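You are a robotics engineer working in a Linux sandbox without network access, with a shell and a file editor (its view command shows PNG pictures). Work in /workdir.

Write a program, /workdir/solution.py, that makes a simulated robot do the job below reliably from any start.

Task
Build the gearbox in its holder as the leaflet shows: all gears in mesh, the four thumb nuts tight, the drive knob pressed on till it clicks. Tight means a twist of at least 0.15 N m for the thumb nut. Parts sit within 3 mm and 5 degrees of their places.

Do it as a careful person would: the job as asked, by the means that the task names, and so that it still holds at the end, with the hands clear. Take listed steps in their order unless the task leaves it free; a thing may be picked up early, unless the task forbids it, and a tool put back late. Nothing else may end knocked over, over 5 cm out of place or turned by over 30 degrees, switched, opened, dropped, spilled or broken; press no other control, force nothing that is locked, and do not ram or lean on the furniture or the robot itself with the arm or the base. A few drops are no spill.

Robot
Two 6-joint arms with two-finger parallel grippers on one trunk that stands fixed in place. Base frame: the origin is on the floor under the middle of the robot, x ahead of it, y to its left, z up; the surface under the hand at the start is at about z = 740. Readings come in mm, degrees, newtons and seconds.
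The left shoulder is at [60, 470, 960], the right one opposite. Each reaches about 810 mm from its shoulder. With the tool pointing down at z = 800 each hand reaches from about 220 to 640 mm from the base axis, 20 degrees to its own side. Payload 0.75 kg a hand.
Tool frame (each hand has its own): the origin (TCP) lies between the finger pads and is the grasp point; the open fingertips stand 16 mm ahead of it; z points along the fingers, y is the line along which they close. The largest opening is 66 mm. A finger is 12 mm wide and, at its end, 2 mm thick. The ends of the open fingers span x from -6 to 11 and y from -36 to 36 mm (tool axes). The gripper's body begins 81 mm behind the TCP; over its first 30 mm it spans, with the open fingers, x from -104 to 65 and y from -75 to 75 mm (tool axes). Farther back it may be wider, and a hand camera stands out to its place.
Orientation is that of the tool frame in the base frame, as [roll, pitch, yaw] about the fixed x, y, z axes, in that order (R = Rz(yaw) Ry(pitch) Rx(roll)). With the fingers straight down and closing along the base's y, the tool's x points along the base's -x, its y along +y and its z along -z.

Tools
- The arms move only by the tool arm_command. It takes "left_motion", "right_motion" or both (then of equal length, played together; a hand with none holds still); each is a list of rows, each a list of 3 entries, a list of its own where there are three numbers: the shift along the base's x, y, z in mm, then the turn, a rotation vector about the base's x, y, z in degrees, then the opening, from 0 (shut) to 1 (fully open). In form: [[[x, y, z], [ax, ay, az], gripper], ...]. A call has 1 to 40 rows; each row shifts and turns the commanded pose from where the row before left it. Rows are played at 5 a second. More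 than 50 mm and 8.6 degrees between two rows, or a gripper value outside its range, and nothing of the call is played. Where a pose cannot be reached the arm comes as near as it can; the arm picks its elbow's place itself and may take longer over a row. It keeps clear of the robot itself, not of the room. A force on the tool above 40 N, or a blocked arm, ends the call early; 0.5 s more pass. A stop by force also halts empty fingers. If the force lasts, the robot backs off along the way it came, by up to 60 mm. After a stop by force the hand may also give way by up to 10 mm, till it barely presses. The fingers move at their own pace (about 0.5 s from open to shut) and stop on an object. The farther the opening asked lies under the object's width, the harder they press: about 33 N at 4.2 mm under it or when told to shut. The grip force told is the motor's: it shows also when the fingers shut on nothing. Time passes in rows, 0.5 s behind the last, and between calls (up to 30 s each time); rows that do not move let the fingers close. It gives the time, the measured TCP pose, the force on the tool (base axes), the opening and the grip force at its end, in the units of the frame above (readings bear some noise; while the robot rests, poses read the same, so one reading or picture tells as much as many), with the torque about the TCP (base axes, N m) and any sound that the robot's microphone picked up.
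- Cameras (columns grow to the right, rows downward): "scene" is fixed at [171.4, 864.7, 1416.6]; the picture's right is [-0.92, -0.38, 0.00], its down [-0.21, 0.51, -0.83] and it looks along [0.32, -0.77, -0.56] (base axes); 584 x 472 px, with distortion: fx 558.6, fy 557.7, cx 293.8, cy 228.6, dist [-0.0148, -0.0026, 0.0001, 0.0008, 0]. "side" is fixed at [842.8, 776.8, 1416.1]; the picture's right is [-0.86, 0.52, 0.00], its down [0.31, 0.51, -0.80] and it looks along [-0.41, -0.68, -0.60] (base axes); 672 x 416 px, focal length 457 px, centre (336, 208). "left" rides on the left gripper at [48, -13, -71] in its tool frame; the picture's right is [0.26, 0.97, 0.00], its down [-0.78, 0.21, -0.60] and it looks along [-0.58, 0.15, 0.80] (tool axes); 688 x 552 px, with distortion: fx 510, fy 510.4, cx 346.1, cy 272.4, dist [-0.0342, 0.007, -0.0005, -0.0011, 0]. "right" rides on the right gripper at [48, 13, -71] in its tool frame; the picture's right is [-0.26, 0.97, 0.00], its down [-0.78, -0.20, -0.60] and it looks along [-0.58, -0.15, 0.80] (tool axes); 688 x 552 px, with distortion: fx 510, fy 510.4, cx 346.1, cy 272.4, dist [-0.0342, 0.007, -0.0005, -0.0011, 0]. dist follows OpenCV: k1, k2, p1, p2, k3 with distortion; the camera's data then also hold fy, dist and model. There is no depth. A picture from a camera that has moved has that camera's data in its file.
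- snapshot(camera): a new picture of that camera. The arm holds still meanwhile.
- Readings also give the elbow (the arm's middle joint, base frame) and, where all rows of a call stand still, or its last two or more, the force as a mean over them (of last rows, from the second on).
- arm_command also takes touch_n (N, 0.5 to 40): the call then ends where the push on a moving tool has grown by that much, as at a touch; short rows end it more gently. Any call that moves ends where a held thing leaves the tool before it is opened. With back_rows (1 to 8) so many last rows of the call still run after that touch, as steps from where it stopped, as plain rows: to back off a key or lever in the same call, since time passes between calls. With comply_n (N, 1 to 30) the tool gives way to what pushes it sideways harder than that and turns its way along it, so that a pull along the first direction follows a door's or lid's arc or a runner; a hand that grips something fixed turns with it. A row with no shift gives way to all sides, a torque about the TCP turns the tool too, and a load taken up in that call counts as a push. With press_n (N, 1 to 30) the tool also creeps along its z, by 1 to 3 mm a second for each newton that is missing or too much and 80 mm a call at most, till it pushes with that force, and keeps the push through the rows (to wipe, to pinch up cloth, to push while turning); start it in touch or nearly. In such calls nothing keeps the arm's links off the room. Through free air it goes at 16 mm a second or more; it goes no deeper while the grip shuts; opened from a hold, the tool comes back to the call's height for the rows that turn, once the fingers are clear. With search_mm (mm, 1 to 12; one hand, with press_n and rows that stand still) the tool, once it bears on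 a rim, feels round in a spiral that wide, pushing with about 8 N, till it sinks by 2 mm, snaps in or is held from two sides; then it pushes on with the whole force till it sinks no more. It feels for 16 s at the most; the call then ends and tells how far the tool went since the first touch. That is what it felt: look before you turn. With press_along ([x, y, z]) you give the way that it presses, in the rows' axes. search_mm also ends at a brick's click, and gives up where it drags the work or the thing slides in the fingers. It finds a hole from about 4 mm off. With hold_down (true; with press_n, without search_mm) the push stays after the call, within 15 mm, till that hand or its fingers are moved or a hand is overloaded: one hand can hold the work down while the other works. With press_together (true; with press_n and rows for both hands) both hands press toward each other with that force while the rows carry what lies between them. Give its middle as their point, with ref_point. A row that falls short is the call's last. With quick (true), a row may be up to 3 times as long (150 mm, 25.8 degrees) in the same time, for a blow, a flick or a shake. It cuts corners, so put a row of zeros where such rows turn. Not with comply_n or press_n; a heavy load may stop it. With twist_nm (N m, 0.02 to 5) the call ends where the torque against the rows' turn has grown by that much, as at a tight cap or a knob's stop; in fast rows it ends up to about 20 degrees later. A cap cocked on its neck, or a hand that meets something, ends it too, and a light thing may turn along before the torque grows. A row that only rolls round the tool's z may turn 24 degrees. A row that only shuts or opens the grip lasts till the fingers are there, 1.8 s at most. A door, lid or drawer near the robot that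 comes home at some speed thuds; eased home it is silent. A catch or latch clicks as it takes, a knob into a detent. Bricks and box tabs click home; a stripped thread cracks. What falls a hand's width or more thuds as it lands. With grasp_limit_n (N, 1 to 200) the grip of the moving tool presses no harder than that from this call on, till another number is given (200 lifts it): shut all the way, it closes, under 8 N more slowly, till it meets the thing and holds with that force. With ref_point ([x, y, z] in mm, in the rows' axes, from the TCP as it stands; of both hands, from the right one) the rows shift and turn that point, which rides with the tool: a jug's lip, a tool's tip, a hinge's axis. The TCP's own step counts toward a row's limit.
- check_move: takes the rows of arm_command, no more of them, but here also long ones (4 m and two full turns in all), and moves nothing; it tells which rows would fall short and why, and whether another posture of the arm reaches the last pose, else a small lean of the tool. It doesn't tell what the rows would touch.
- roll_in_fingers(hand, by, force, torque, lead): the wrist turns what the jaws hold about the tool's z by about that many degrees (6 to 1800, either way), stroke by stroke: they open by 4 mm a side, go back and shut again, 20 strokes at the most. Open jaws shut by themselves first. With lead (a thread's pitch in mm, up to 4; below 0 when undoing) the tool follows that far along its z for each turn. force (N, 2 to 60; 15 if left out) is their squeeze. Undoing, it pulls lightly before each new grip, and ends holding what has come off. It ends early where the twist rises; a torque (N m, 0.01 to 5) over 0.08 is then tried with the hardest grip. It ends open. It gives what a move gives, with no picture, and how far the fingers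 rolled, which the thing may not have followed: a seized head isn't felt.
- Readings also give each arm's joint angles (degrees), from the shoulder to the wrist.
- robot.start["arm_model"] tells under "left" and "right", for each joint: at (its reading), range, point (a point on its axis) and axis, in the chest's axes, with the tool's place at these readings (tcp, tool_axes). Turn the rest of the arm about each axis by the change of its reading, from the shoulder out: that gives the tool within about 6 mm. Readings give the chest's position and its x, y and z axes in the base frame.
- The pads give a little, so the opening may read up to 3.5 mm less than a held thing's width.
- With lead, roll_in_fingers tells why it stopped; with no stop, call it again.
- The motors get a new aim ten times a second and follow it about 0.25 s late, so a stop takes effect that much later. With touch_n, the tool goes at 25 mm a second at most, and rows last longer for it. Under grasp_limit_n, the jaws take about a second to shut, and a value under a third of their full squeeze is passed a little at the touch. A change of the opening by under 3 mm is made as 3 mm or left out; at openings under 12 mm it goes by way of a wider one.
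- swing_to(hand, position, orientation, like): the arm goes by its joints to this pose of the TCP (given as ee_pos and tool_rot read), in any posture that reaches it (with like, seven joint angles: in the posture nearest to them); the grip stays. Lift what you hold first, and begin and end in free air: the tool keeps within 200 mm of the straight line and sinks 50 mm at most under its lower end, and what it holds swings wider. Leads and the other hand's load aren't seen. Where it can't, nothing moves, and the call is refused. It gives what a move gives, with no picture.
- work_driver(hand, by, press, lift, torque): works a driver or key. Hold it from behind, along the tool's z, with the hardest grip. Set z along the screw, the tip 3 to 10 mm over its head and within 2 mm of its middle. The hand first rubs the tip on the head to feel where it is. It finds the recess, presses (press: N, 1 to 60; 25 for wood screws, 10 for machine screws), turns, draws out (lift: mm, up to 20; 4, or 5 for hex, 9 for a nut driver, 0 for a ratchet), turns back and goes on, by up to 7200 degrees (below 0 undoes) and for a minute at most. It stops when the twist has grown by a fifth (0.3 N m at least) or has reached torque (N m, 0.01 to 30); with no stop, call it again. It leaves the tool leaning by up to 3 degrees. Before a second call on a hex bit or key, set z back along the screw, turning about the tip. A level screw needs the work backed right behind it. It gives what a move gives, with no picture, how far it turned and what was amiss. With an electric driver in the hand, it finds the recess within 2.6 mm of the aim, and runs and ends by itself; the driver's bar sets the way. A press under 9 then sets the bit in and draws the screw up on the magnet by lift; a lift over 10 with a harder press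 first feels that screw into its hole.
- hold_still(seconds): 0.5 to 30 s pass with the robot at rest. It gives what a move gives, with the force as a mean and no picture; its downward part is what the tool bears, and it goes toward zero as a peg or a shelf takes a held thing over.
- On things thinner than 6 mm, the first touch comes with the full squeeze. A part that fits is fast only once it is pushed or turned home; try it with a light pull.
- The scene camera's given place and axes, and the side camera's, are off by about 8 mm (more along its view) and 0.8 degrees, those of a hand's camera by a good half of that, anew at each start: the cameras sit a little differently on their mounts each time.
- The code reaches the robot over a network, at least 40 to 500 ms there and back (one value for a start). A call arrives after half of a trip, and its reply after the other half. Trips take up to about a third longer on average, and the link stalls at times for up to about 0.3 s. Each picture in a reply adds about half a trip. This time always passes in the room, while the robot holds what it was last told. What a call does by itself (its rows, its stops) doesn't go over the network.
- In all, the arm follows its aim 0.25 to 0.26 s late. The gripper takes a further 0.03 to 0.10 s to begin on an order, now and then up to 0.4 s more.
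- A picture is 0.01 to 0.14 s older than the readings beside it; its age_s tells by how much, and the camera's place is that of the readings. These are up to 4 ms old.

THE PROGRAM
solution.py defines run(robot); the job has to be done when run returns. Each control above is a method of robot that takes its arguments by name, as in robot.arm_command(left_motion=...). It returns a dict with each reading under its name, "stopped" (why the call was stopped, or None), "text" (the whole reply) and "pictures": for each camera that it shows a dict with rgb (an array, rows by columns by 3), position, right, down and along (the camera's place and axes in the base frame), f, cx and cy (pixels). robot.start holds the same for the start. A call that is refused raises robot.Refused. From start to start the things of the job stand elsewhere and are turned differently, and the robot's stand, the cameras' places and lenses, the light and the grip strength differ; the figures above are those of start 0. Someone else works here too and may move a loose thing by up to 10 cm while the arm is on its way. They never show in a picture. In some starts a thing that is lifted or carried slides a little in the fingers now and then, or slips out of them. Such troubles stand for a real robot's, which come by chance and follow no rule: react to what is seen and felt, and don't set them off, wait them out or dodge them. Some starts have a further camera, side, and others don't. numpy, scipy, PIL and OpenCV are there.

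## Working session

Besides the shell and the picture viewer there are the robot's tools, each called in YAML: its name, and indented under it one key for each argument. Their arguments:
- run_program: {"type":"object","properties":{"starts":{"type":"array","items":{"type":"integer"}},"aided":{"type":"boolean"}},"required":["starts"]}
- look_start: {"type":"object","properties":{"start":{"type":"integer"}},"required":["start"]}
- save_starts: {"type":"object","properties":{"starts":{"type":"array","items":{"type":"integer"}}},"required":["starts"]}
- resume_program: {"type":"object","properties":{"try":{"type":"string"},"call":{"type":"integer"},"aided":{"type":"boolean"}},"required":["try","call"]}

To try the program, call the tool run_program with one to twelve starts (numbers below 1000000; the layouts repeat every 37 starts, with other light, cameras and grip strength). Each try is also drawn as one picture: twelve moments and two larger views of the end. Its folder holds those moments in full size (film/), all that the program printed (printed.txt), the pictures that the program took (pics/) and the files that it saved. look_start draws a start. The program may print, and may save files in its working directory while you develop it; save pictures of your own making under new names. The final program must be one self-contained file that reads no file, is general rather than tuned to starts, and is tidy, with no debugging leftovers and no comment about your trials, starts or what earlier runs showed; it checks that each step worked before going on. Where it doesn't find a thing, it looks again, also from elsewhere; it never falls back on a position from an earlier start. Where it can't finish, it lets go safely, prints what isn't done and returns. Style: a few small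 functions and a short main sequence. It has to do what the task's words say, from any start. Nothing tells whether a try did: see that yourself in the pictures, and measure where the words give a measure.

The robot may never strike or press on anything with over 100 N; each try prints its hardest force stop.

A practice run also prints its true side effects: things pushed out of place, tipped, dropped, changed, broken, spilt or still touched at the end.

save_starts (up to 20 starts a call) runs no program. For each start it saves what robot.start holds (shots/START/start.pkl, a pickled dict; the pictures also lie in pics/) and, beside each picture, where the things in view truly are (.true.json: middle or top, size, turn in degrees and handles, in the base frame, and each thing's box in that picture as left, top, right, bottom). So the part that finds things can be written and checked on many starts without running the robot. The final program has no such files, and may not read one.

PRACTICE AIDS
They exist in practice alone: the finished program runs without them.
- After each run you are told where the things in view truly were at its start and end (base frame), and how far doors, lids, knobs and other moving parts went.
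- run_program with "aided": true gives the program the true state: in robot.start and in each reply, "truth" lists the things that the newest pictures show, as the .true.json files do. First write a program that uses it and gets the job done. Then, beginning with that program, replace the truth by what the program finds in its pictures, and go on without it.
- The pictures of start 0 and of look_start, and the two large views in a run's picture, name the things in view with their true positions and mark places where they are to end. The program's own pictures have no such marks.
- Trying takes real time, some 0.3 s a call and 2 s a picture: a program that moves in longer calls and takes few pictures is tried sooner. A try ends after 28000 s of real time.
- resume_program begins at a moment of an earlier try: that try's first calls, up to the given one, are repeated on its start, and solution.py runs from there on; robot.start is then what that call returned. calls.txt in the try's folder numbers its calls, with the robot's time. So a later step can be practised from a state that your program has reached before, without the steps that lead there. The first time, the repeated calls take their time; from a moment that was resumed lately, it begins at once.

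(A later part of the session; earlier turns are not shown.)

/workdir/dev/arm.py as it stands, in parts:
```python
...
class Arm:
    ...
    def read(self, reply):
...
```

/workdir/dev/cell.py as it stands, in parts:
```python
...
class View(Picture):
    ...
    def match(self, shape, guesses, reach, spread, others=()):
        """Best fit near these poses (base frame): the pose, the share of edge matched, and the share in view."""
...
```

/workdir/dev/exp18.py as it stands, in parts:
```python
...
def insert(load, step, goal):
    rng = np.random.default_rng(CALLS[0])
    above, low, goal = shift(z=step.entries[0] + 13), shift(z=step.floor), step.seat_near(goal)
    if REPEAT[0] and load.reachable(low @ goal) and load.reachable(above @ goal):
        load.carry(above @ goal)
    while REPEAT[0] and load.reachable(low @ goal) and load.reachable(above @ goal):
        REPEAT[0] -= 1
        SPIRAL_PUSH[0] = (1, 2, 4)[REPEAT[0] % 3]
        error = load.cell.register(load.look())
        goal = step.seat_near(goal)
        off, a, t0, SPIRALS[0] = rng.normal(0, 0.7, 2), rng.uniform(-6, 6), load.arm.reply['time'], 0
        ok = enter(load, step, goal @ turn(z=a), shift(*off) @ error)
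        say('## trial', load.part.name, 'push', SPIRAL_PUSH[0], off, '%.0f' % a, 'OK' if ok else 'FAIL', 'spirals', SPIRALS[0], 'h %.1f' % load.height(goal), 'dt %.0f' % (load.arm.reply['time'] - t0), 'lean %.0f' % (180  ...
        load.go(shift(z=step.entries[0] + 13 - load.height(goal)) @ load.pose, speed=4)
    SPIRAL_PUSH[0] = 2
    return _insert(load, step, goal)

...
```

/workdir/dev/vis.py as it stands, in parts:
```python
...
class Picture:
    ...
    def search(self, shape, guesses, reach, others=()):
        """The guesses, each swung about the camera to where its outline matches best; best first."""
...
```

```bash
cd /workdir; for s in 3 16 28 31 36 18; do echo "--- $s"; grep -E '^(==|##|Not done|[a-z ]+: |missing|Trying)|stuck|heard|strokes|nut at' runs/023_start$s/printed.txt | sed -E 's/ cpu.*//; s/## trial //; s/ gear//; s/ carrier//; s/ \[.*//; s/  nut at //; s/: call [0-9]+//; s/== //' | cut -c1-110 | tr '\n' ';'; echo; done; grep -E 'turned|tight|nut at|strokes' runs/023_start3/printed.txt | sed -E 's/(turned [0-9]+) \[[^]]*\]/\1/' | cut -c1-120 | sed -n 20,100p
```

```text
--- 3
variant 3;survey t 158;ring 1 t 277;ring 2 t 328;cover 1 t 384;thumb nut 1 t 425;  strokes left merit -5.2 30 120;81.71;80.01;78.30;77.34;thumb nut 2 t 599;  strokes left merit -5.3 30 120;81.64;79.77;78.00;77.43;  strokes left merit -5.3 30 120;77.37;76.82;tight -1 -1 t 801;  strokes left merit -5.2 30 120;77.47;77.43;tight 1 1 t 864;  strokes left merit -5.3 30 120;76.29;76.04;tight -1 -1 t 879;  strokes left merit -5.2 30 120;77.14;77.29;tight 1 1 t 893;  strokes left merit -5.2 30 120;77.16;74.73;thumb nut 3 t 965;thumb nut 4 t 1002;
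--- 16
variant 16;missing 17;survey t 336;ring 1 t 430;ring 2 t 479;cover 1 t 531;thumb nut 1 t 575;  strokes left merit -5.8 35 80;82.20;80.58;78.93;77.16;thumb nut 2 t 802;  strokes left merit -4.1 0 220;81.45;79.62;77.61;77.65;  strokes left merit -4.1 0 220;77.36;76.50;tight -1 1 t 927;  strokes left merit -5.8 35 80;77.22;76.48;tight 1 -1 t 994;  strokes left merit -4.1 0 220;76.03;76.20;tight -1 1 t 1010;  strokes left merit -5.8 35 80;76.26;76.07;tight 1 -1 t 1038;  strokes left merit -5.8 35 80;76.13;75.98;thumb nut 3 t 1101;thumb nut 4 t 1139;
--- 28
variant 28;survey t 158;ring 1 t 271;ring 2 t 322;cover 1 t 377;thumb nut 1 t 431;  strokes left merit -4.2 0 220;81.77;79.63;77.77;77.04;thumb nut 2 t 546;  strokes left merit -6.0 35 80;81.89;80.28;78.45;77.40;  strokes left merit -6.0 35 80;77.60;76.53;tight -1 1 t 824;  strokes left merit -4.2 0 220;77.18;76.40;tight 1 -1 t 879;  strokes left merit -6.0 35 80;75.93;75.84;tight -1 1 t 898;  strokes left merit -4.2 0 220;75.91;75.84;tight 1 -1 t 916;  strokes left merit -4.2 0 220;76.07;76.26;thumb nut 3 t 1000;thumb nut 4 t 1041;
--- 31
variant 31;survey t 167;planet: it is not in the fingers;setback 1 t 203;ring 1 t 293;ring 2 t 361;cover 1 t 417;thumb nut 1 t 472;  strokes left merit -5.3 30 120;81.78;79.95;78.04;77.36;thumb nut 2 t 663;  strokes left merit -5.1 25 120;81.82;80.02;78.33;77.41;  strokes left merit -5.1 25 120;77.43;75.18;tight -1 -1 t 876;  strokes left merit -5.3 30 120;77.54;75.02;tight 1 1 t 963;  strokes left merit -5.1 25 120;77.47;76.68;tight -1 -1 t 987;  strokes left merit -5.3 30 120;75.37;75.49;tight 1 1 t 1004;thumb nut 3 t 1051;thumb nut 4 t 1097;
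--- 36
variant 36;survey t 157;ring 1 t 246;ring 2 t 302;cover 1 t 357;thumb nut 1 t 406;  strokes left merit -9.4 0 220;80.41;thumb nut: the fingers do not close on it;  strokes left merit -9.4 0 220;81.56;79.85;78.02;77.13;thumb nut 2 t 584;  strokes left merit -6.3 45 60;82.04;80.56;79.06;77.62;77.33;  strokes left merit -6.3 45 60;77.42;Trying again: the left arm stopped in row 1 (left hand): the held thing left the tool; the commanded pose is n;76.67;76.15;tight -1 1 t 1023;  strokes left merit -9.4 0 220;77.08;75.33;tight 1 -1 t 1080;  strokes left merit -6.3 45 60;76.25;75.91;tight -1 1 t 1114;  strokes left merit -9.4 0 220;75.92;75.52;tight 1 -1 t 1134;thumb nut 3 t 1223;thumb nut 4 t 1272;
--- 18
variant 18;survey t 144;ring 1 t 252;ring 2 t 304;cover 1 t 354;thumb nut 1 t 401;  strokes left merit -5.9 40 80;82.03;80.14;78.83;77.19;thumb nut 2 t 645;  strokes left merit -4.3 0 220;81.60;79.48;77.76;77.70;  strokes left merit -4.3 0 220;77.81;76.82;tight -1 1 t 768;  strokes left merit -5.9 40 80;77.48;76.78;tight 1 -1 t 840;  strokes left merit -4.3 0 220;76.22;75.97;tight -1 1 t 856;  strokes left merit -5.9 40 80;76.46;76.24;tight 1 -1 t 876;thumb nut 3 t 916;thumb nut 4 t 991;
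  turned 120 z 81.2 w 20.9 33.0 [-17.7, 9.5, -1.8] [0.11 0.06 0.06] felt 0.00 t 592.9
  strokes left merit -5.3 30 120
  nut at 81.64 [-0.95  0.15 -1.21 -0.09 -0.04 -0.18]
  turned 120 z 93.5 w 20.9 12.3 [-8.6, 3.9, 1.6] [-0.07 -0.22  0.07] felt 0.00 t 611.0
  turned 120 z 91.0 w 20.8 13.3 [-10.1, 5.6, 2.0] [-0.03 -0.19  0.06] felt -0.01 t 620.7
  turned 120 z 92.0 w 20.8 12.7 [-10.2, 5.0, 1.3] [-0.03 -0.24  0.08] felt 0.01 t 630.2
  turned 120 z 91.3 w 20.8 12.4 [-8.8, 4.0, 1.2] [-0.05 -0.26  0.06] felt -0.01 t 639.3
  turned 120 z 90.9 w 20.8 12.9 [-10.0, 5.7, 0.0] [-0.04 -0.25  0.12] felt 0.05 t 648.7
  nut at 79.77 [-0.72  0.18 -0.27  0.01 -0.05  0.36]
  turned 120 z 91.2 w 20.7 16.2 [-9.7, 5.1, 2.2] [ 0.08 -0.14  0.08] felt 0.01 t 658.7
  turned 120 z 89.5 w 20.8 13.1 [-9.7, 5.4, 1.9] [-0.04 -0.23  0.07] felt 0.00 t 668.3
  turned 120 z 90.3 w 20.8 13.3 [-10.3, 5.1, 1.7] [ 0.05 -0.26  0.1 ] felt 0.03 t 678.0
  turned 120 z 88.0 w 20.8 12.4 [-10.8, 5.6, 2.0] [-0.06 -0.26  0.08] felt 0.01 t 687.7
  turned 120 z 88.7 w 20.8 12.5 [-10.8, 5.5, 0.9] [-0.09 -0.29  0.09] felt 0.02 t 697.0
  nut at 78.00 [-0.03  0.66 -1.17  0.07 -0.11  0.15]
  turned 120 z 88.4 w 20.9 13.0 [-11.0, 6.4, 2.0] [ 0.01 -0.24  0.05] felt -0.02 t 706.6
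  turned 120 z 88.1 w 20.8 12.7 [-9.9, 5.7, 1.7] [-0.02 -0.23  0.11] felt 0.04 t 715.6
  nut at 77.43 [ 1.3   0.68 -0.17  0.06 -0.03  0.35]
  strokes left merit -5.3 30 120
  nut at 77.37 [-0.84 -0.04  0.16  0.07 -0.07 -0.26]
  turned 20 z 87.1 w 20.4 32.8 [6.3, -7.8, 0.4] [0.26 0.02 0.12] felt 0.05 t 729.3
  turned 20 z 87.2 w 20.4 33.4 [7.1, -7.7, -0.1] [0.17 0.18 0.04] felt -0.03 t 730.5
  turned 20 z 86.8 w 20.4 33.3 [7.1, -6.3, 0.7] [0.26 0.18 0.06] felt -0.01 t 731.7
  turned 20 z 87.5 w 20.4 33.1 [-10.0, 7.0, 3.4] [ 0.09 -0.1   0.07] felt 0.00 t 732.9
  turned 20 z 87.8 w 20.4 32.7 [-7.4, 4.8, 0.6] [-0.16 -0.18  0.07] felt 0.00 t 734.2
  turned 20 z 87.9 w 20.4 33.2 [-9.2, 4.6, 0.8] [ 0.03 -0.05  0.06] felt -0.01 t 735.4
  turned 20 z 88.6 w 20.4 32.9 [6.6, -9.2, 1.1] [0.16 0.14 0.07] felt 0.00 t 741.8
  turned 20 z 88.8 w 20.4 33.0 [5.1, -7.5, 0.4] [0.1  0.06 0.05] felt -0.02 t 743.0
  turned 20 z 88.3 w 20.4 33.1 [5.6, -7.7, -0.1] [0.22 0.13 0.01] felt -0.06 t 744.2
  turned 20 z 88.8 w 20.4 33.4 [-8.5, 5.7, 1.8] [ 0.04 -0.14  0.05] felt -0.02 t 745.5
  turned 20 z 89.2 w 20.4 33.1 [-7.9, 4.5, 1.7] [-0.12 -0.06  0.04] felt -0.03 t 746.7
  turned 20 z 89.1 w 20.4 32.7 [-8.6, 4.2, 1.3] [-0.11 -0.13  0.09] felt 0.02 t 747.9
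  turned 20 z 88.1 w 20.4 32.9 [8.6, -8.6, 0.9] [0.13 0.09 0.09] felt 0.02 t 754.5
  turned 20 z 88.3 w 20.4 32.7 [7.2, -9.4, -0.1] [0.18 0.13 0.04] felt -0.03 t 755.8
  turned 20 z 88.1 w 20.4 32.8 [8.0, -7.7, 0.4] [0.19 0.15 0.02] felt -0.05 t 757.0
  turned 20 z 88.6 w 20.4 33.1 [-7.7, 4.3, 3.2] [-0.05 -0.02  0.05] felt -0.02 t 758.2
  turned 20 z 88.7 w 20.4 33.0 [-9.4, 5.2, 2.5] [ 0.02 -0.04  0.08] felt 0.01 t 759.4
  turned 20 z 88.6 w 20.4 32.7 [-10.3, 3.8, 1.3] [-0.1  -0.08  0.06] felt -0.01 t 760.6
  turned 20 z 87.9 w 20.4 32.7 [6.8, -7.8, -0.2] [0.03 0.   0.08] felt 0.01 t 767.3
  turned 20 z 87.8 w 20.4 33.5 [4.1, -5.9, 1.7] [0.23 0.13 0.08] felt 0.01 t 768.5
  turned 20 z 87.7 w 20.4 33.3 [6.2, -5.4, 0.5] [0.29 0.13 0.05] felt -0.02 t 769.7
  turned 20 z 88.0 w 20.4 33.4 [-7.4, 4.8, 2.3] [ 0.03 -0.22  0.06] felt -0.01 t 770.7
  turned 20 z 88.1 w 20.4 33.0 [-8.4, 4.4, 1.9] [-0.14 -0.12  0.07] felt 0.00 t 772.0
  turned 20 z 88.3 w 20.4 32.7 [-9.6, 4.9, 1.4] [-0.16 -0.13  0.09] felt 0.02 t 773.2
  turned 20 z 87.1 w 20.5 33.3 [7.7, -9.8, -0.7] [0.17 0.1  0.03] felt -0.04 t 779.6
  turned 20 z 87.2 w 20.5 32.5 [7.2, -7.6, 0.0] [0.14 0.14 0.07] felt 0.00 t 780.9
  turned 20 z 87.2 w 20.5 33.0 [5.4, -6.5, 1.0] [0.24 0.16 0.01] felt -0.06 t 782.3
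  turned 20 z 87.5 w 20.4 32.1 [-9.0, 6.2, 1.7] [-0.1  -0.27  0.  ] felt -0.07 t 783.7
  turned 20 z 87.8 w 20.4 33.3 [-7.5, 2.9, 2.6] [ 0.02 -0.17  0.11] felt 0.04 t 784.9
  turned 20 z 87.7 w 20.4 32.7 [-9.3, 5.1, 1.4] [-0.05 -0.19  0.11] felt 0.04 t 786.1
  turned 20 z 87.9 w 20.4 33.2 [7.1, -9.4, 0.0] [0.22 0.09 0.17] felt 0.10 t 792.8
  turned 20 z 88.0 w 20.5 32.9 [7.1, -7.6, 1.5] [0.27 0.03 0.3 ] felt 0.23 t 794.0
  turned 20 z 88.1 w 20.5 32.9 [6.3, -7.3, -1.1] [0.16 0.12 0.36] felt 0.29 t 795.2
  nut at 76.82 [ 0.4   0.02 -1.12  0.2  -0.01  0.03]
== tight -1 -1: call 449 t 801 cpu 46 real 1572
  strokes left merit -5.2 30 120
  nut at 77.47 [-0.28 -0.05 -0.8   0.3  -0.03  0.04]
  turned 20 z 86.0 w 20.4 32.4 [5.6, -10.1, 0.7] [ 0.1  -0.11  0.07] felt 0.00 t 807.8
  turned 20 z 86.3 w 20.4 33.1 [4.3, -8.8, -0.9] [0.01 0.12 0.06] felt -0.01 t 808.8
  turned 20 z 85.9 w 20.4 32.5 [6.5, -8.5, -0.2] [0.19 0.05 0.05] felt -0.02 t 809.8
  turned 20 z 86.5 w 20.4 32.8 [-5.8, 4.9, 2.7] [ 0.03 -0.02  0.05] felt -0.02 t 811.0
  turned 20 z 86.5 w 20.4 32.8 [-6.6, 6.0, 1.1] [-0.03 -0.15  0.08] felt 0.01 t 812.3
  turned 20 z 86.5 w 20.4 32.8 [-10.0, 6.4, 3.1] [ 0.1  -0.08  0.1 ] felt 0.03 t 813.5
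  turned 20 z 87.8 w 20.5 33.1 [4.8, -10.1, 0.0] [ 0.1  -0.09  0.11] felt 0.04 t 820.0
  turned 20 z 87.8 w 20.5 33.2 [4.7, -7.0, -0.4] [0.03 0.16 0.1 ] felt 0.03 t 821.0
  turned 20 z 87.8 w 20.5 32.9 [5.7, -7.6, 0.4] [0.12 0.04 0.03] felt -0.04 t 822.0
  turned 20 z 88.2 w 20.5 32.8 [-7.0, 5.3, 3.3] [ 0.01 -0.02  0.06] felt -0.01 t 823.0
  turned 20 z 88.2 w 20.5 32.7 [-7.3, 6.6, 2.6] [ 0.03 -0.06  0.07] felt 0.00 t 824.1
  turned 20 z 88.2 w 20.4 33.0 [-6.8, 4.1, 1.2] [ 0.   -0.07  0.09] felt 0.02 t 825.1
  turned 20 z 87.0 w 20.5 33.0 [4.5, -9.7, 0.1] [0.16 0.   0.08] felt 0.01 t 831.7
  turned 20 z 87.0 w 20.5 33.2 [4.6, -8.4, -0.5] [0.23 0.04 0.04] felt -0.03 t 832.7
  turned 20 z 86.9 w 20.5 33.1 [4.1, -8.3, 0.3] [0.09 0.04 0.05] felt -0.02 t 833.7
  turned 20 z 87.3 w 20.5 32.9 [-7.7, 5.5, 2.6] [-0.01 -0.08  0.07] felt 0.00 t 834.7
  turned 20 z 87.5 w 20.5 32.8 [-7.3, 6.0, 1.7] [ 0.01 -0.22  0.07] felt 0.00 t 836.0
  turned 20 z 87.5 w 20.5 33.2 [-10.1, 7.9, 2.4] [-0.2  -0.13  0.12] felt 0.05 t 837.2
  turned 20 z 86.0 w 20.5 33.2 [6.5, -10.3, -0.4] [ 0.22 -0.02  0.05] felt -0.02 t 843.4
  turned 20 z 86.1 w 20.5 33.0 [5.4, -9.7, 1.0] [0.25 0.09 0.08] felt 0.01 t 844.5
  turned 20 z 85.9 w 20.5 33.1 [4.5, -7.7, 0.3] [ 0.12 -0.01  0.04] felt -0.03 t 845.8
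  turned 20 z 86.4 w 20.5 32.7 [-7.8, 7.3, 4.2] [ 0.07 -0.08  0.09] felt 0.02 t 847.0
  turned 20 z 86.4 w 20.5 32.7 [-8.1, 6.6, 2.9] [-0.04 -0.25  0.06] felt -0.01 t 848.2
  turned 20 z 86.6 w 20.5 33.1 [-10.3, 6.4, 2.5] [ 0.09 -0.09  0.17] felt 0.10 t 849.4
```

```bash
cd /workdir; for s in 3 16 28 31 36 18; do echo "--- $s"; grep -E 'turned (20|40) |tight|nut at|strokes' runs/023_start$s/printed.txt | python3 -c "
import sys,re
out=[]
for l in sys.stdin:
    if 'turned' in l: out.append('%d'%round(100*float(re.search(r'felt (\S+)',l).group(1))))
    elif 'nut at' in l: out.append('<'+l.split()[2]+'>')
    elif 'strokes' in l: out.append('\n'+'/'.join(l.split()[-2:]))
print(' '.join(out))
" | tail -n +4; done
```

```text
--- 3
30/120 <77.37> 5 -3 -1 0 0 -1 0 -2 -6 -2 -3 2 2 -3 -5 -2 1 -1 1 1 -2 -1 0 2 -4 0 -6 -7 4 4 10 23 29 <76.82> 
30/120 <77.47> 0 -1 -2 -2 1 3 4 3 -4 -1 0 2 1 -3 -2 0 0 5 -2 1 -3 2 -1 10 17 22 21 <77.43> 
30/120 <76.29> 13 21 28 <76.04> 
30/120 <77.14> 25 26 <77.29> 
30/120 <77.16> 22 7 25 22 13 24 24 11 24 <74.73>
--- 16
0/220 <77.36> -1 -9 4 -2 2 -1 -3 1 3 1 0 -1 4 0 1 7 4 6 1 2 -1 -2 3 0 1 4 12 21 29 <76.50> 
35/80 <77.22> 0 -10 3 0 -2 -11 -1 2 5 -5 1 4 1 -7 3 9 1 -1 7 20 26 7 32 <76.48> 
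0/220 <76.03> 30 11 25 <76.20> 
35/80 <76.26> 6 17 28 15 8 15 25 <76.07> 
35/80 <76.13> 15 15 17 18 22 19 <75.98>
--- 28
35/80 <77.60> -1 -7 -1 0 -1 -9 -5 2 0 -6 1 0 -2 -10 2 3 0 -4 1 2 0 -10 -4 3 2 -8 -1 2 4 11 25 33 <76.53> 
0/220 <77.18> -1 1 5 2 1 4 -1 0 0 3 -2 0 4 3 4 4 7 9 11 10 11 16 25 31 <76.40> 
35/80 <75.93> 34 11 25 <75.84> 
0/220 <75.91> 34 31 <75.84> 
0/220 <76.07> 34 22 21 39 31 40 24 18 38 31 42 26 15 32 38 <76.26>
--- 31
25/120 <77.43> 2 1 -2 -6 -5 0 1 2 -4 1 3 1 6 0 -2 -2 -1 1 2 2 -1 -3 -2 4 13 18 23 4 29 <75.18> 
30/120 <77.54> 7 3 -4 1 -1 5 6 -1 -3 3 4 -2 7 0 -4 -1 2 7 4 4 -3 0 0 4 9 8 1 2 11 22 26 <75.02> 
25/120 <77.47> 13 12 23 26 <76.68> 
30/120 <75.37> 30 29 <75.49>
--- 36
45/60 <82.04> <80.56> <79.06> <77.62> <77.33> 
45/60 <77.42> -1 -4 2 -5 -4 -2 -1 -4 0 -5 -5 0 -2 -6 0 -3 -7 8 5 18 26 15 -8 <76.67> 9 14 15 14 16 14 9 16 11 15 22 7 20 20 1 16 19 8 20 17 10 20 <76.15> 
0/220 <77.08> -1 0 3 0 1 1 5 -2 4 5 4 4 2 2 4 3 5 10 10 6 12 16 20 30 25 <75.33> 
45/60 <76.25> 18 18 8 22 11 7 24 <75.91> 
0/220 <75.92> 38 6 21 <75.52>
--- 18
0/220 <77.81> 1 2 2 2 4 2 2 0 2 -5 1 3 -1 2 -1 4 2 3 0 1 0 4 8 12 21 34 <76.82> 
40/80 <77.48> 1 -7 0 1 -2 -10 -2 -2 1 -5 0 1 2 -3 3 4 6 -8 4 11 17 10 31 25 <76.78> 
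0/220 <76.22> 33 21 <75.97> 
40/80 <76.46> 25 19 17 31 <76.24>
```

```bash
cd /workdir; awk '/== planet gear 3/,/setback 2/' runs/023_start2/printed.txt | grep -v -E '!!|  move|line' | sed -E 's/  +/ /g' | cut -c1-135 | head -120
```

```text
== planet gear 3: call 318 t 608 cpu 50 real 996
 [pic 68 call 320 t 612]
 see middle carrier [-0.62 0.56 0.11 -0.02 -0.03 0.17] share 0.96 seen 1.00
 grip left merit -4.3 lean 0 swing -43 [396.9 291.24 740.1 ]
 at pick [-0.02 0.22 -0.27 0.11 0.05 -0.13] F 3.0
 [pic 69 call 326 t 622]
 in hand [ 0.52 0.01 -0.16 -0.18 -0.42 0.39] share 0.91 0 width 6.3
 [pic 70 call 329 t 627]
 in hand [-0.16 0.08 0.14 0.44 0.37 -0.14] share 0.84 0 width 6.3
 casing [-0.71 -0.43 0.41 0.04 0.04 -0.04] share 0.68 392
 core [-0.22 0.2 -0.27 0.03 -0.02 1.02] [ -0.49 -0.18 -8.87 0.04 0.01 101.29] share 0.81 124
 sink 5.0 [-0.36 -1.21 11.63 -0.62 0.16 0.47] F 1.4 
 sink 4.5 [-0.48 -0.81 10.4 -0.49 0.17 0.47] F 5.0 
 sink 3.3 [-0.48 -0.69 10.25 -0.36 0.18 0.47] F 6.3 
 spiral 1.6 [-1.51 1.27 6.49 0.22 0.24 -0. ] F 0.5
 sink 5.0 [-1.36 0.1 5.27 0.07 0.09 -0.04] F 7.2 g
 spiral 1.6 [-1.77 0.69 3.68 0.22 0.23 -0.4 ] F 3.3
 sink 2.5 [-1.67 0.45 3.55 0.17 0.09 0.04] F 8.8 g
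 spiral 1.6 [-2.34 1.51 1.94 0.43 0.17 -0.36] F 4.2
## trial middle carrier push 4 [ 0.86 -0.16] 4 OK spirals 3 h 2.4 dt 24 lean 1
 [pic 71 call 342 t 654]
 in hand [-2.3 0.3 -0.23 0.86 -8.46 3.97] share 0.77 15 width 6.5
 casing [-0.33 -0.36 0.41 0.06 0.05 -0.06] share 0.83 408
 core [ 0.5 1.45 0.29 -0.05 0.02 0.68] [ -2.01 0.02 -8.31 -0.06 -0.03 101.97] share 0.44 114
 sink 9.8 [-0.2 -2.01 16.83 -0.46 0.19 -0.52] F 7.7 
 sink 4.5 [-0.4 -1.12 15.88 -0.2 0.21 -0.58] F 6.1 
 spiral 1.6 [-0.45 0.67 14.61 0.29 0.14 -0.15] F 4.5
 sink 4.5 [-0.91 2.41 12.4 0.85 0.2 -0.16] F 8.0 
 spiral 1.6 [-0.33 0.97 10.58 0.6 0.05 0.21] F 2.7
 sink 3.5 [-0.43 2.83 8.98 1.1 0.09 0.22] F 4.2 
 sink 2.5 [-0.43 2.88 8.67 1.15 0.09 0.22] F 6.9 
 sink 6.0 [-0.95 3.69 3.07 0.96 0.17 0.31] F 14.9 g
 sink 2.5 [-1.67 4.05 1.08 0.86 0.18 0.59] F 13.2 g
## trial middle carrier push 2 [-0.47 -0.46] 2 OK spirals 2 h 1.5 dt 25 lean 9
 [pic 72 call 357 t 681]
 in hand [ -1.63 -1.54 4.8 -1.16 -27.81 -14.16] share 0.62 15 width 6.3
 casing [-0.56 0.04 0.63 -0.02 0.11 0.06] share 0.69 386
 core [ 0.15 -0.35 0.06 0.01 0.01 -0.2 ] [ -0.18 0.03 -8.54 -0. 0.01 101.09] share 0.41 113
middle carrier: the left arm does not get there
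== setback 1: call 358 t 684 cpu 53 real 1219
Trying again: the left arm stopped in row 11 (left hand): the force on the tool passed its limit at 50 N (the readings are from after t
 sink 6.0 [-0.83 2. 1.68 0.59 0.37 0.14] F 1.9 g
 sink 2.5 [-0.22 0.63 -0.74 0.11 0.22 0.12] F 4.4 g
 [pic 73 call 369 t 704]
 see middle carrier [ 9.61 -3.64 0.4 -0.02 -0.03 10.7 ] share 0.95 seen 1.00
 grip left merit -3.8 lean 0 swing -0 [452.45 335.09 740.4 ]
 at pick [ 0.45 0.33 0.73 -0.04 0.22 0.18] F 2.6
 [pic 74 call 375 t 713]
 in hand [-0.22 0.02 -0.32 -0.4 -0.31 -0.46] share 0.95 0 width 6.3
 [pic 75 call 378 t 718]
 in hand [-0.02 -0.02 0.07 0.44 -0.06 0.21] share 0.93 0 width 6.3
 casing [ 0.02 0.36 -0.13 -0.05 -0.02 -0.24] share 0.19 392
 core [-0.76 -0.13 -0.03 0.01 -0.01 0.88] [ -0.21 -0.9 -8.63 0.02 -0. 102.17] share 0.25 122
 sink 7.1 [-0.18 -0.99 12.45 -0.14 -0.08 -0.47] F 1.6 
 sink 4.5 [-1.13 -0.96 11.5 0.02 -0.06 -0.57] F 5.1 
 spiral 1.6 [-1.68 -0.57 10.54 0.14 -0.02 0.06] F 2.5
 sink 3.4 [-1.8 -0.32 10.32 0.22 -0. 0.16] F 5.5 
 spiral 1.6 [-1.7 -0.11 9.3 0.3 0.02 -0.18] F 3.8
 sink 2.5 [-1.65 -0.78 9.04 0.16 -0.02 -0.04] F 5.5 
 spiral 1.6 [-1.83 -0.16 8.06 0.34 0.08 0.04] F 4.1
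 sink 6.0 [-1.55 -1.68 4.71 -0.23 0.09 -0.02] F 7.0 g
 sink 3.2 [-1.55 -1.54 4.3 -0.23 0.09 -0.02] F 7.2 g
 spiral 1.6 [-0.19 2.15 -0.04 0.66 0.16 0.22] F 0.6
## trial middle carrier push 4 [-0.79 0.59] 0 OK spirals 4 h -0.0 dt 29 lean 1
 [pic 76 call 392 t 750]
 in hand [ -0.35 -0.25 -0.59 -0.05 -18.27 0.23] share 0.64 15 width 6.5
 casing [-0.27 0.38 -0.15 -0.05 -0.02 -0.57] share 0.19 409
 core [-0.63 0.34 0.03 -0.01 -0.01 1.48] [ -0.7 -0.87 -8.57 -0. -0.02 102.77] share 0.29 134
 sink 5.0 [-0.44 0.75 9.86 0.25 -0.07 0.98] F -0.6 
 sink 2.8 [-1.29 1.75 7.04 0.54 0.11 1.02] F 0.2 
 sink 5.5 [-0.92 1.2 0.34 0.2 0.1 0.02] F 2.5 g
## trial middle carrier push 2 [-1.39 0.27] 5 OK spirals 0 h 0.3 dt 11 lean 19
 [pic 77 call 401 t 763]
 in hand [ 1.18 0.12 0.51 -0.82 1.39 2.49] share 0.86 13 width 6.5
 casing [-0.42 -0.29 0.05 0.01 -0.04 -0.03] share 0.17 302
 core [-0.06 0.03 0. 0. -0. -0.09] [ -0.51 -0.25 -8.6 0. -0. 101.21] share 0.26 23
 sink 8.7 [-0.61 -0.65 12.42 -0.65 0.24 0.38] F 5.2 
 sink 4.5 [-1.29 -0.05 11.49 -0.5 0.26 0.31] F 4.1 
 spiral 1.6 [-2.31 0.67 9.16 -0.15 0.47 0.08] F 1.8
 sink 2.5 [-2.68 1.5 8.26 0.23 0.51 0.18] F 4.7 
 sink 2.5 [-2.82 1.5 8.16 0.24 0.51 0.18] F 4.5 
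## trial middle carrier push 1 [1.1 1.47] -2 FAIL spirals 1 h 8.2 dt 16 lean 18
 [pic 78 call 411 t 781]
 in hand [ 0.13 0.09 0.59 0.73 -7.87 1.26] share 0.94 0 width 6.5
 casing [-0.17 -0.47 -0.11 0. -0.01 0.07] share 0.19 287
 core [-0.13 -0.05 -0. 0. -0.01 -0.49] [ -0.42 -0.3 -8.6 0.01 -0. 100.8 ] share 0.43 52
 sink 7.5 [-0.46 1.24 8.79 -0.23 -0.04 0.11] F 0.4 
 sink 2.5 [-0.5 3.68 3.74 0.55 -0.05 0.09] F 1.2 
## trial middle carrier push 4 [0.66 1.18] 5 FAIL spirals 0 h 3.7 dt 8 lean 26
 [pic 79 call 418 t 791]
 in hand [ 0.02 0.05 -0.06 0.12 -0.01 0.04] share 0.95 0 width 6.5
 casing [ 0.11 -0.24 0.22 -0. 0. -0.02] share 0.15 251
 core [0. 0. 0. 0. 0. 0.] [ -0.49 -0.18 -8.6 0. 0. 101.29] share 0.00 5
 sink 5.8 [-0.89 1.64 10.88 -0.45 0.26 0.34] F 2.1 
 sink 3.8 [-1.1 3.93 4.94 0.23 0.32 0.3 ] F 3.0 
## trial middle carrier push 2 [ 0.29 -0.26] -1 FAIL spirals 0 h 4.9 dt 9 lean 26
 [pic 80 call 426 t 802]
 in hand [-0.02 -0.04 0.19 -0.19 0.03 -0.29] share 0.93 0 width 6.5
 casing [-0.32 -0.49 0.11 0.01 -0.01 0.62] share 0.17 226
 core [ 0. -0. -0. 0. 0. 0.] [ -0.49 -0.18 -8.6 -0. 0. 101.29] share 0.00 0
 sink 7.1 [-0.22 3.21 8.54 0.57 0.01 0.07] F -0.2 
 sink 2.5 [-0.45 4.76 5.17 1.04 0.03 0.06] F 1.9 
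## trial middle carrier push 1 [-0.17 0.35] 3 FAIL spirals 0 h 5.2 dt 8 lean 26
 [pic 81 call 433 t 812]
 in hand [-0.01 0.01 0.07 0.12 0.13 -0.1 ] share 0.90 0 width 6.5
 casing [ 0.08 -0.05 -0.14 -0.01 -0.01 -0.02] share 0.13 183
 core [ 0. -0. 0. 0. 0. 0.] [ -0.49 -0.18 -8.6 -0. 0. 101.29] share 0.00 0
 sink 3.2 [ 0.13 -0.26 13.17 -0.35 0.13 0.14] F 4.6 
 sink 4.5 [-0.7 0.37 12.2 -0.09 0.19 0.07] F 6.6 
 spiral 1.6 [-2.04 1.95 7.65 0.43 0.29 0.25] F 7.9
 sink 6.0 [-2.8 4.19 1.96 0.91 0.29 0.23] F 8.4 g
## trial middle carrier push 4 [-0.79 2.11] 3 OK spirals 1 h 2.0 dt 12 lean 26
 [pic 82 call 441 t 826]
 in hand [ 0.71 0.03 -0.11 -0.59 -21.66 6.25] share 0.75 10 width 6.5
 casing [-0.52 -0.2 0.01 0.01 0.03 -0.03] share 0.17 169
 core [ 0. -0. -0. 0. 0. 0.] [ -0.49 -0.18 -8.6 0. 0. 101.29] share 0.00 0
middle carrier: the left arm does not get there
== setback 2: call 442 t 830 cpu 58 real 1543
```

```bash
cd /workdir; cat > dev/t3.py <<'EOF'
import sys,re
def blocks(run):
    b=[]
    L=open(f'/workdir/runs/{run}/printed.txt').read().split('\n')
    for i,l in enumerate(L):
        if 'in hand' in l: b=[]
        b.append(l)
        if l.startswith('## trial') or 'stuck' in l:
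            nxt=next((m for m in L[i:i+8] if 'in hand' in m),'')
            yield b,nxt
def short(l):
    m=re.match(r'\s+(sink|spiral) (\S+) \[([^\]]*)\] F (\S+) ?(g?)',l)
    if m:
        v=list(map(float,m[3].split())); return '%s%s%s(%.1f,%.1f,h%.1f|%.0f)F%.0f'%(m[1][:2],m[2],m[5],*v[:3],v[5],float(m[4]))
for run in sys.argv[2:]:
    for b,nxt in blocks(run):
        if re.search(sys.argv[1],b[-1]):
            core=next((l for l in b if l.startswith('  core')),'')
            print(run[4:],b[-1].replace('## trial ',''),'| core',re.sub(r' +',' ',core.split(']')[1][2:]+core.split(']')[2]) if core else ''); print('   ',' '.join(filter(None,map(short,b)))); print('   next',re.sub(r' +',' ',nxt))
EOF
python3 dev/t3.py 'sun.*FAIL' 023_start1 023_start5 023_start6 | cut -c1-700
```

```text
start1 sun gear push 1 [0.82 0.13] -1 FAIL spirals 2 h 8.1 dt 19 lean 7 | core  -0.02 -0.2 -7.9 -0.05 0.06 132.01 share 0.88 173
    si9.6(4.7,0.1,h21.1|-1)F6 si4.5(4.8,0.1,h21.1|-1)F5 sp1.6(-1.9,-0.3,h16.2|0)F0 si4.5(-3.5,-0.1,h12.7|0)F1 si4.5(-3.2,-0.1,h12.5|0)F3 sp1.6(-2.7,1.2,h7.5|-0)F-1
   next  in hand [ 0.02 -0.02 -0.04 0.08 -0.02 0.33] share 0.79 7 width 6.4
start1 sun gear push 1 [-0.48 -1.4 ] 6 FAIL spirals 2 h 6.7 dt 14 lean 8 | core  0.21 -0.38 -8.8 0.03 -0.06 128.82 share 0.89 179
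    si3.3(0.8,0.1,h13.1|-0)F2 si4.5(1.2,0.2,h12.9|-0)F5 sp1.6(0.1,0.3,h12.3|0)F5 sp2.5(-3.4,0.5,h6.6|0)F-0
   next  in hand [ 0.04 0. 0.13 -0.03 -0.18 -0.87] share 0.80 7 width 6.6
start5 sun gear push 1 [ 0.27 -0.79] -3 FAIL spirals 2 h 8.2 dt 20 lean 12 | core  0.04 -0.12 -7.83 -0.06 0.02 -103.7 share 0.85 185
    si6.7(0.8,-0.5,h12.3|1)F0 si4.2(1.2,-0.6,h11.9|1)F3 sp1.6(2.5,-1.1,h11.9|-0)F8 sp2.5(-2.7,1.3,h7.5|0)F0
   next  in hand [ 0.01 0.07 -0.18 0.04 1.25 0.87] share 0.80 7 width 6.4
start5 sun gear push 4 [ 0.52 -1.05] 3 FAIL spirals 5 h -0.1 dt 43 lean 13 | core  -0.5 0.17 -9.06 0.04 -0.07 -105.64 share 0.85 176
    si5.3(0.3,0.5,h13.7|-0)F2 si4.5(0.8,0.4,h12.2|-0)F4 si4.1(0.9,0.5,h12.2|-0)F6 sp1.6(2.1,-0.7,h12.1|0)F8 sp2.5(0.6,-0.6,h11.7|0)F6 sp3.4(1.5,-1.3,h11.1|0)F8 sp4.3(1.2,-1.4,h10.1|0)F7 si2.5(1.3,-1.3,h10.1|0)F7 sp4.3(-4.5,1.2,h-0.6|1)F1
   next  in hand [-1.58 0.01 1.37 -0.27 -2.7 -0.76] share 0.83 7 width 6.4
start5 sun gear push 4 [1.04 0.59] 3 FAIL spirals 13 h 8.0 dt 102 lean 12 | core  -0.32 -0.24 -8.75 0. -0. -104.42 share 0.88 168
    si9.1(3.6,-1.6,h20.5|0)F8 si4.5(3.7,-1.6,h20.6|-0)F5 sp1.6(0.0,-0.5,h19.4|0)F5 si4.5(0.5,-0.8,h19.5|0)F6 sp1.6(0.6,-1.8,h18.9|0)F7 sp2.5(0.1,-2.9,h17.6|0)F8 si4.5(0.1,-2.8,h17.6|0)F8 sp2.5(-0.6,-2.6,h16.6|0)F7 si4.5(-0.3,-2.8,h16.7|0)F5 sp2.5(-2.6,-2.9,h14.5|0)F7 si4.5(-3.5,-3.1,h13.4|0)F12 sp2.5(-2.9,-3.1,h13.1|-0)F7 sp3.4(-2.1,-3.8,h12.9|-0)F6 sp4.3(-2.0,-3.5,h11.8|0)F8 si3.7(-1.7,-3.6,h11.6|0)F11 sp4.3(0.9,0.2,h7.4|0)F10 si5.9g(1.6,0.8,h7.2|-0)F15 sp1.6(0.0,0.8,h7.3|0)F6 sp2.5(1.0,0.6,h7.3|0)F9 sp3.4(1.0,0.0,h7.2|0)F10 sp4.3(0.6,-3.4,h7.4|0)F9
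   next  in hand [-2.79 0.47 3.29 -0.96 -9.65 6.48] share 0.79 8 width 6.4
start5 sun gear push 1 [ 0.08 -0.03] 4 FAIL spirals 9 h 10.2 dt 67 lean 16 | core  -0.38 -0.25 -8.51 0.01 0. -105.55 share 0.32 172
    si8.2(3.6,-1.8,h20.4|0)F7 si4.5(5.3,-2.5,h20.2|-0)F8 sp1.6(-0.5,-1.2,h18.8|0)F4 si4.5(0.1,-1.4,h18.7|0)F5 sp1.6(1.5,-1.0,h18.1|-0)F6 sp2.5(1.0,-3.0,h17.5|0)F7 sp3.4(0.1,-2.9,h16.8|0)F6 sp4.3(-2.0,0.5,h10.8|0)F2 si2.7(-2.4,0.8,h9.8|0)F4 si2.5(-2.1,0.7,h9.7|0)F8 si6.0g(-0.4,0.9,h9.9|0)F10 sp1.6(0.6,-0.8,h10.2|-0)F4 sp2.5(1.0,-0.7,h10.1|0)F7 sp3.4(2.0,-2.0,h10.0|-0)F5 sp4.3(0.7,-0.8,h9.6|0)F5
   next  in hand [-0.78 -0.21 1.34 0.53 -5.75 0.08] share 0.81 7 width 6.4
start6 sun gear push 4 [ 0.98 -1.26] -3 FAIL spirals 4 h 10.9 dt 28 lean 25 | core  -0.15 0.33 -8.7 -0.04 -0.04 -126.74 share 0.83 104
    si5.8(1.2,-0.4,h12.3|0)F3 si4.2(1.3,-0.6,h11.5|0)F3 sp1.6(0.9,-0.9,h11.3|0)F9 sp2.5(1.7,0.7,h11.0|0)F4 sp3.4(1.9,-0.2,h10.6|1)F8 sp4.3(3.4,0.6,h9.8|1)F7
   next  in hand [ 0.17 0.01 1.02 -0.48 -2.44 -0.94] share 0.69 15 width 6.7
start6 sun gear push 2 [ 0.44 -1.01] -2 FAIL spirals 2 h 6.1 dt 18 lean 21 | core  -0.09 0.18 -8.6 -0.01 -0. -125.94 share 0.81 77
    si9.4(0.2,-1.2,h13.7|0)F2 si4.5(0.4,-1.1,h11.8|0)F2 si3.7(0.7,-1.4,h11.7|0)F6 sp1.6(0.7,-0.6,h11.3|-0)F9 sp2.5(-1.4,2.6,h5.3|0)F0
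   next  in hand [-0.65 -0.03 0.53 0.18 -0.05 -0. ] share 0.80 7 width 6.7
start6 sun gear push 2 [ 0.71 -0.36] -6 FAIL spirals 4 h 11.0 dt 29 lean 23 | core  -0.86 -0.1 -8.78 -0.01 -0.06 -124.41 share 0.92 121
    si9.1(0.6,0.1,h12.1|0)F1 si4.0(0.9,-0.1,h11.9|0)F4 sp1.6(1.3,-1.8,h11.8|0)F5 sp2.5(0.3,-0.5,h11.5|0)F6 sp3.4(1.1,-0.1,h10.8|0)F5 sp4.3(1.6,-0.9,h10.4|1)F8
   next  in hand [-0.04 0.01 0.96 -0.13 -1.79 -0.48] share 0.76 7 width 6.7
start6 sun gear push 4 [-0.45  0.18] 5 FAIL spirals 1 h 4.4 dt 12 lean 24 | core  -0.62 0.17 -8.8 -0.02 -0.08 -123.98 share 0.90 110
    si5.6(0.3,-0.9,h13.2|-0)F1 si4.5(0.6,-1.1,h11.5|-0)F5 si3.4(0.7,-1.2,h11.4|-0)F6 sp1.6(-1.2,2.9,h3.7|0)F0
   next  in hand [-0. -0.02 0. -0.25 0.01 -0.11] share 0.71 15 width 6.5
start6 sun gear push 2 [ 0.33 -0.57] 3 FAIL spirals 2 h 2.7 dt 17 lean 24 | core  0.3 -0.27 -8.33 -0.06 0.08 -122.53 share 0.89 109
    si8.5(1.3,-3.5,h20.8|-0)F5 si4.5(1.8,-4.7,h20.9|-0)F6 sp1.6(-0.4,3.4,h13.0|0)F0 si4.5(-0.2,3.2,h12.5|0)F4 sp1.6(-0.3,3.1,h2.7|0)F1
   next  in hand [-0.1 0.01 0.08 0.19 -0.24 0.15] share 0.70 15 width 6.5
start6 sun gear push 2 [-0.44 -0.03] 5 FAIL spirals 1 h 2.0 dt 12 lean 22 | core  -0.32 -0.4 -8.52 -0.02 -0.05 -124.19 share 0.89 126
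    si11.7(0.2,-0.7,h12.1|-1)F5 si4.0(0.6,-1.5,h11.8|-1)F5 sp1.6(-1.5,2.7,h1.4|0)F-0
   next  in hand [-0.06 -0. 0.09 -0.02 -0.89 -1.38] share 0.69 15 width 6.5
```

```bash
cd /workdir; python3 dev/t3.py 'planet.*FAIL|stuck' 023_start1 023_start5 023_start2 023_start7 023_start14 | cut -c1-600
```

```text
start1 planet gear push 2 [0.22 0.79] -4 FAIL spirals 6 h 11.1 dt 42 lean 24 | core  -0.36 -0.26 -8.87 0.08 -0.01 123.24 share 0.83 128
    si8.2(1.7,0.4,h22.0|-0)F2 si4.5(2.2,0.5,h18.3|-0)F7 si2.8(2.1,0.6,h18.2|-0)F4 sp1.6(-0.1,2.5,h16.1|0)F4 si6.0g(0.9,4.5,h14.2|0)F8 sp1.6(-0.9,4.9,h11.8|0)F6 si6.0g(1.4,6.0,h11.1|0)F11 sp1.6(0.4,4.3,h11.2|0)F8 sp2.5(0.4,4.3,h10.9|0)F7 sp3.4(0.1,3.4,h11.2|1)F7 sp4.3(0.4,4.9,h10.5|0)F9
   next  in hand [0.14 0.07 0.22 0.18 2.54 7.66] share 0.54 15 width 13.0
start1 planet gear push 1 [ 1.21 -0.13] -3 FAIL spirals 5 h 13.3 dt 34 lean 27 | core  0.04 0.46 -9.05 0.04 0.06 124.53 share 0.82 141
    si8.0(1.1,-0.1,h20.4|0)F4 si4.5(0.6,0.4,h19.4|0)F4 sp1.6(-0.5,-0.5,h15.6|0)F3 si6.0g(1.4,1.1,h13.9|0)F6 sp1.6(2.0,0.3,h13.3|1)F6 sp2.5(1.4,0.9,h13.1|1)F3 sp3.4(2.6,1.1,h12.9|1)F7 sp4.3(1.4,1.8,h12.8|1)F4
   next 
start5   stuck at 17.5 | core  0.15 0.55 -8.9 -0.05 -0.1 -105.61 share 0.89 211
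    si7.7(1.6,-0.3,h20.4|0)F2 si4.5(2.6,-0.9,h19.4|0)F5 sp1.6(-0.1,-0.3,h18.5|0)F4 sp2.5(-0.1,-3.1,h17.5|0)F6 si2.5(-0.5,-3.5,h17.4|0)F4 sp2.5(-1.1,-3.2,h16.9|0)F5
   next  in hand [-0.17 -0.1 0.08 -0.16 1.82 -2.18] share 0.87 0 width 13.2
start5 planet gear push 2 [ 0.98 -0.26] 3 FAIL spirals 4 h 11.1 dt 32 lean 25 | core  -0.16 0.28 -9.23 0.01 -0.03 -97.37 share 0.87 82
    si2.6(0.7,-0.6,h19.8|-0)F2 si4.3(0.6,-0.3,h14.7|-0)F3 si6.0g(0.8,-0.8,h12.1|-0)F5 si6.0g(1.8,-1.9,h12.0|-0)F8 sp1.6(0.7,-1.6,h11.2|0)F6 sp2.5(0.4,-3.1,h11.1|-0)F8 sp3.4(0.3,-3.3,h10.7|-0)F7 sp4.3(1.4,-4.3,h10.7|0)F7
   next  in hand [ -0.2 0.22 1.11 -0.72 -4.5 -13.44] share 0.84 13 width 12.8
start2 planet gear push 4 [ 0.81 -0.61] 4 FAIL spirals 6 h 14.7 dt 44 lean 15 | core  -0.18 0.48 -8.7 -0.01 0.09 104.01 share 0.78 193
    si5.4(0.3,-1.6,h19.6|0)F2 si4.1(0.5,-2.3,h18.9|0)F6 sp1.6(-0.2,-0.5,h17.4|0)F5 si2.5(-0.4,-0.5,h17.3|0)F6 sp1.6(-1.0,-0.2,h16.4|0)F6 si6.0g(-1.2,-4.1,h15.6|0)F12 sp1.6(-0.7,-2.4,h15.4|-0)F5 sp2.5(0.1,-2.8,h15.0|0)F6 sp3.4(0.2,-3.2,h14.7|1)F4 sp4.3(1.2,-4.6,h14.3|1)F5
   next  in hand [-0.47 0.12 0.01 0.82 7.42 9.24] share 0.78 7 width 13.0
start2 planet gear push 2 [0.06 0.16] -3 FAIL spirals 8 h 16.8 dt 62 lean 22 | core  0.09 -0.12 -8.43 0.08 0.03 105.04 share 0.88 184
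    si7.7(1.5,-1.1,h21.3|0)F2 si4.5(1.2,-0.7,h19.3|0)F4 si3.8(1.2,-1.0,h19.2|0)F8 sp1.6(-0.9,-0.3,h18.0|0)F5 si2.5(-1.2,-0.9,h18.2|0)F6 sp1.6(-0.5,-1.3,h17.9|0)F6 sp2.5(-0.9,-0.7,h17.2|0)F5 sp3.4(-0.2,-1.7,h16.9|1)F5 si6.0g(-1.2,-4.4,h16.9|1)F14 sp1.6(-0.2,-2.0,h16.8|0)F7 sp2.5(-0.0,-2.3,h16.8|0)F5 sp3.4(-0.6,-2.1,h17.0|0)F5 sp4.3(-0.7,-2.0,h16.7|1)F6
   next  in hand [-0.09 -0. -0.09 -0.25 1.12 0.87] share 0.76 7 width 13.0
start7 planet gear push 4 [1.26 0.21] -5 FAIL spirals 0 h 13.6 dt 11 lean 7 | core  0.54 -0.22 -8.65 -0.02 0.06 106.64 share 0.86 160
    si5.2(0.7,-0.5,h21.5|0)F2 si4.5(0.3,-0.2,h20.4|0)F3 si4.5(-1.0,1.0,h17.5|-0)F4 si2.5(-2.5,2.9,h13.1|0)F2
   next  in hand [-0. -0. -0.05 -0.06 0.28 0.23] share 0.79 7 width 12.9
start14 planet gear push 2 [0.84 0.51] 5 FAIL spirals 4 h 11.2 dt 32 lean 23 | core  -0.36 0.23 -9.44 0.01 -0.11 -110.82 share 0.83 83
    si5.5(0.1,-0.8,h20.2|-0)F2 si4.5(0.1,0.2,h15.3|-0)F2 si6.0g(0.6,-0.2,h11.7|-0)F7 si6.0g(0.6,-0.3,h11.7|-0)F7 sp1.6(0.5,-1.5,h11.8|0)F7 sp2.5(1.0,-1.1,h11.1|0)F6 sp3.4(0.4,-2.1,h10.9|-0)F7 sp4.3(0.7,-1.9,h10.9|-0)F6
   next  in hand [-0.05 0.05 0.39 -0.02 -4.22 2.29] share 0.82 7 width 12.9
start14 planet gear push 1 [-0.8   0.38] -5 FAIL spirals 5 h 18.2 dt 36 lean 18 | core  -0.53 0.35 -8.71 0.03 -0.03 -110.98 share 0.45 85
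    si6.3(0.8,-0.5,h20.3|0)F1 si4.5(1.2,-0.6,h19.8|0)F4 sp1.6(0.5,-0.9,h19.2|-0)F5 sp2.5(1.2,-2.7,h18.2|-0)F7 si2.7(1.1,-3.1,h18.4|-0)F4 sp2.5(1.2,-2.8,h18.0|0)F7 sp3.4(0.2,-3.4,h18.4|0)F7 sp4.3(-0.3,-2.7,h18.4|-0)F7
   next  in hand [ 0. 0.02 -0.06 -0.01 -0.11 -0.27] share 0.83 7 width 12.9
```

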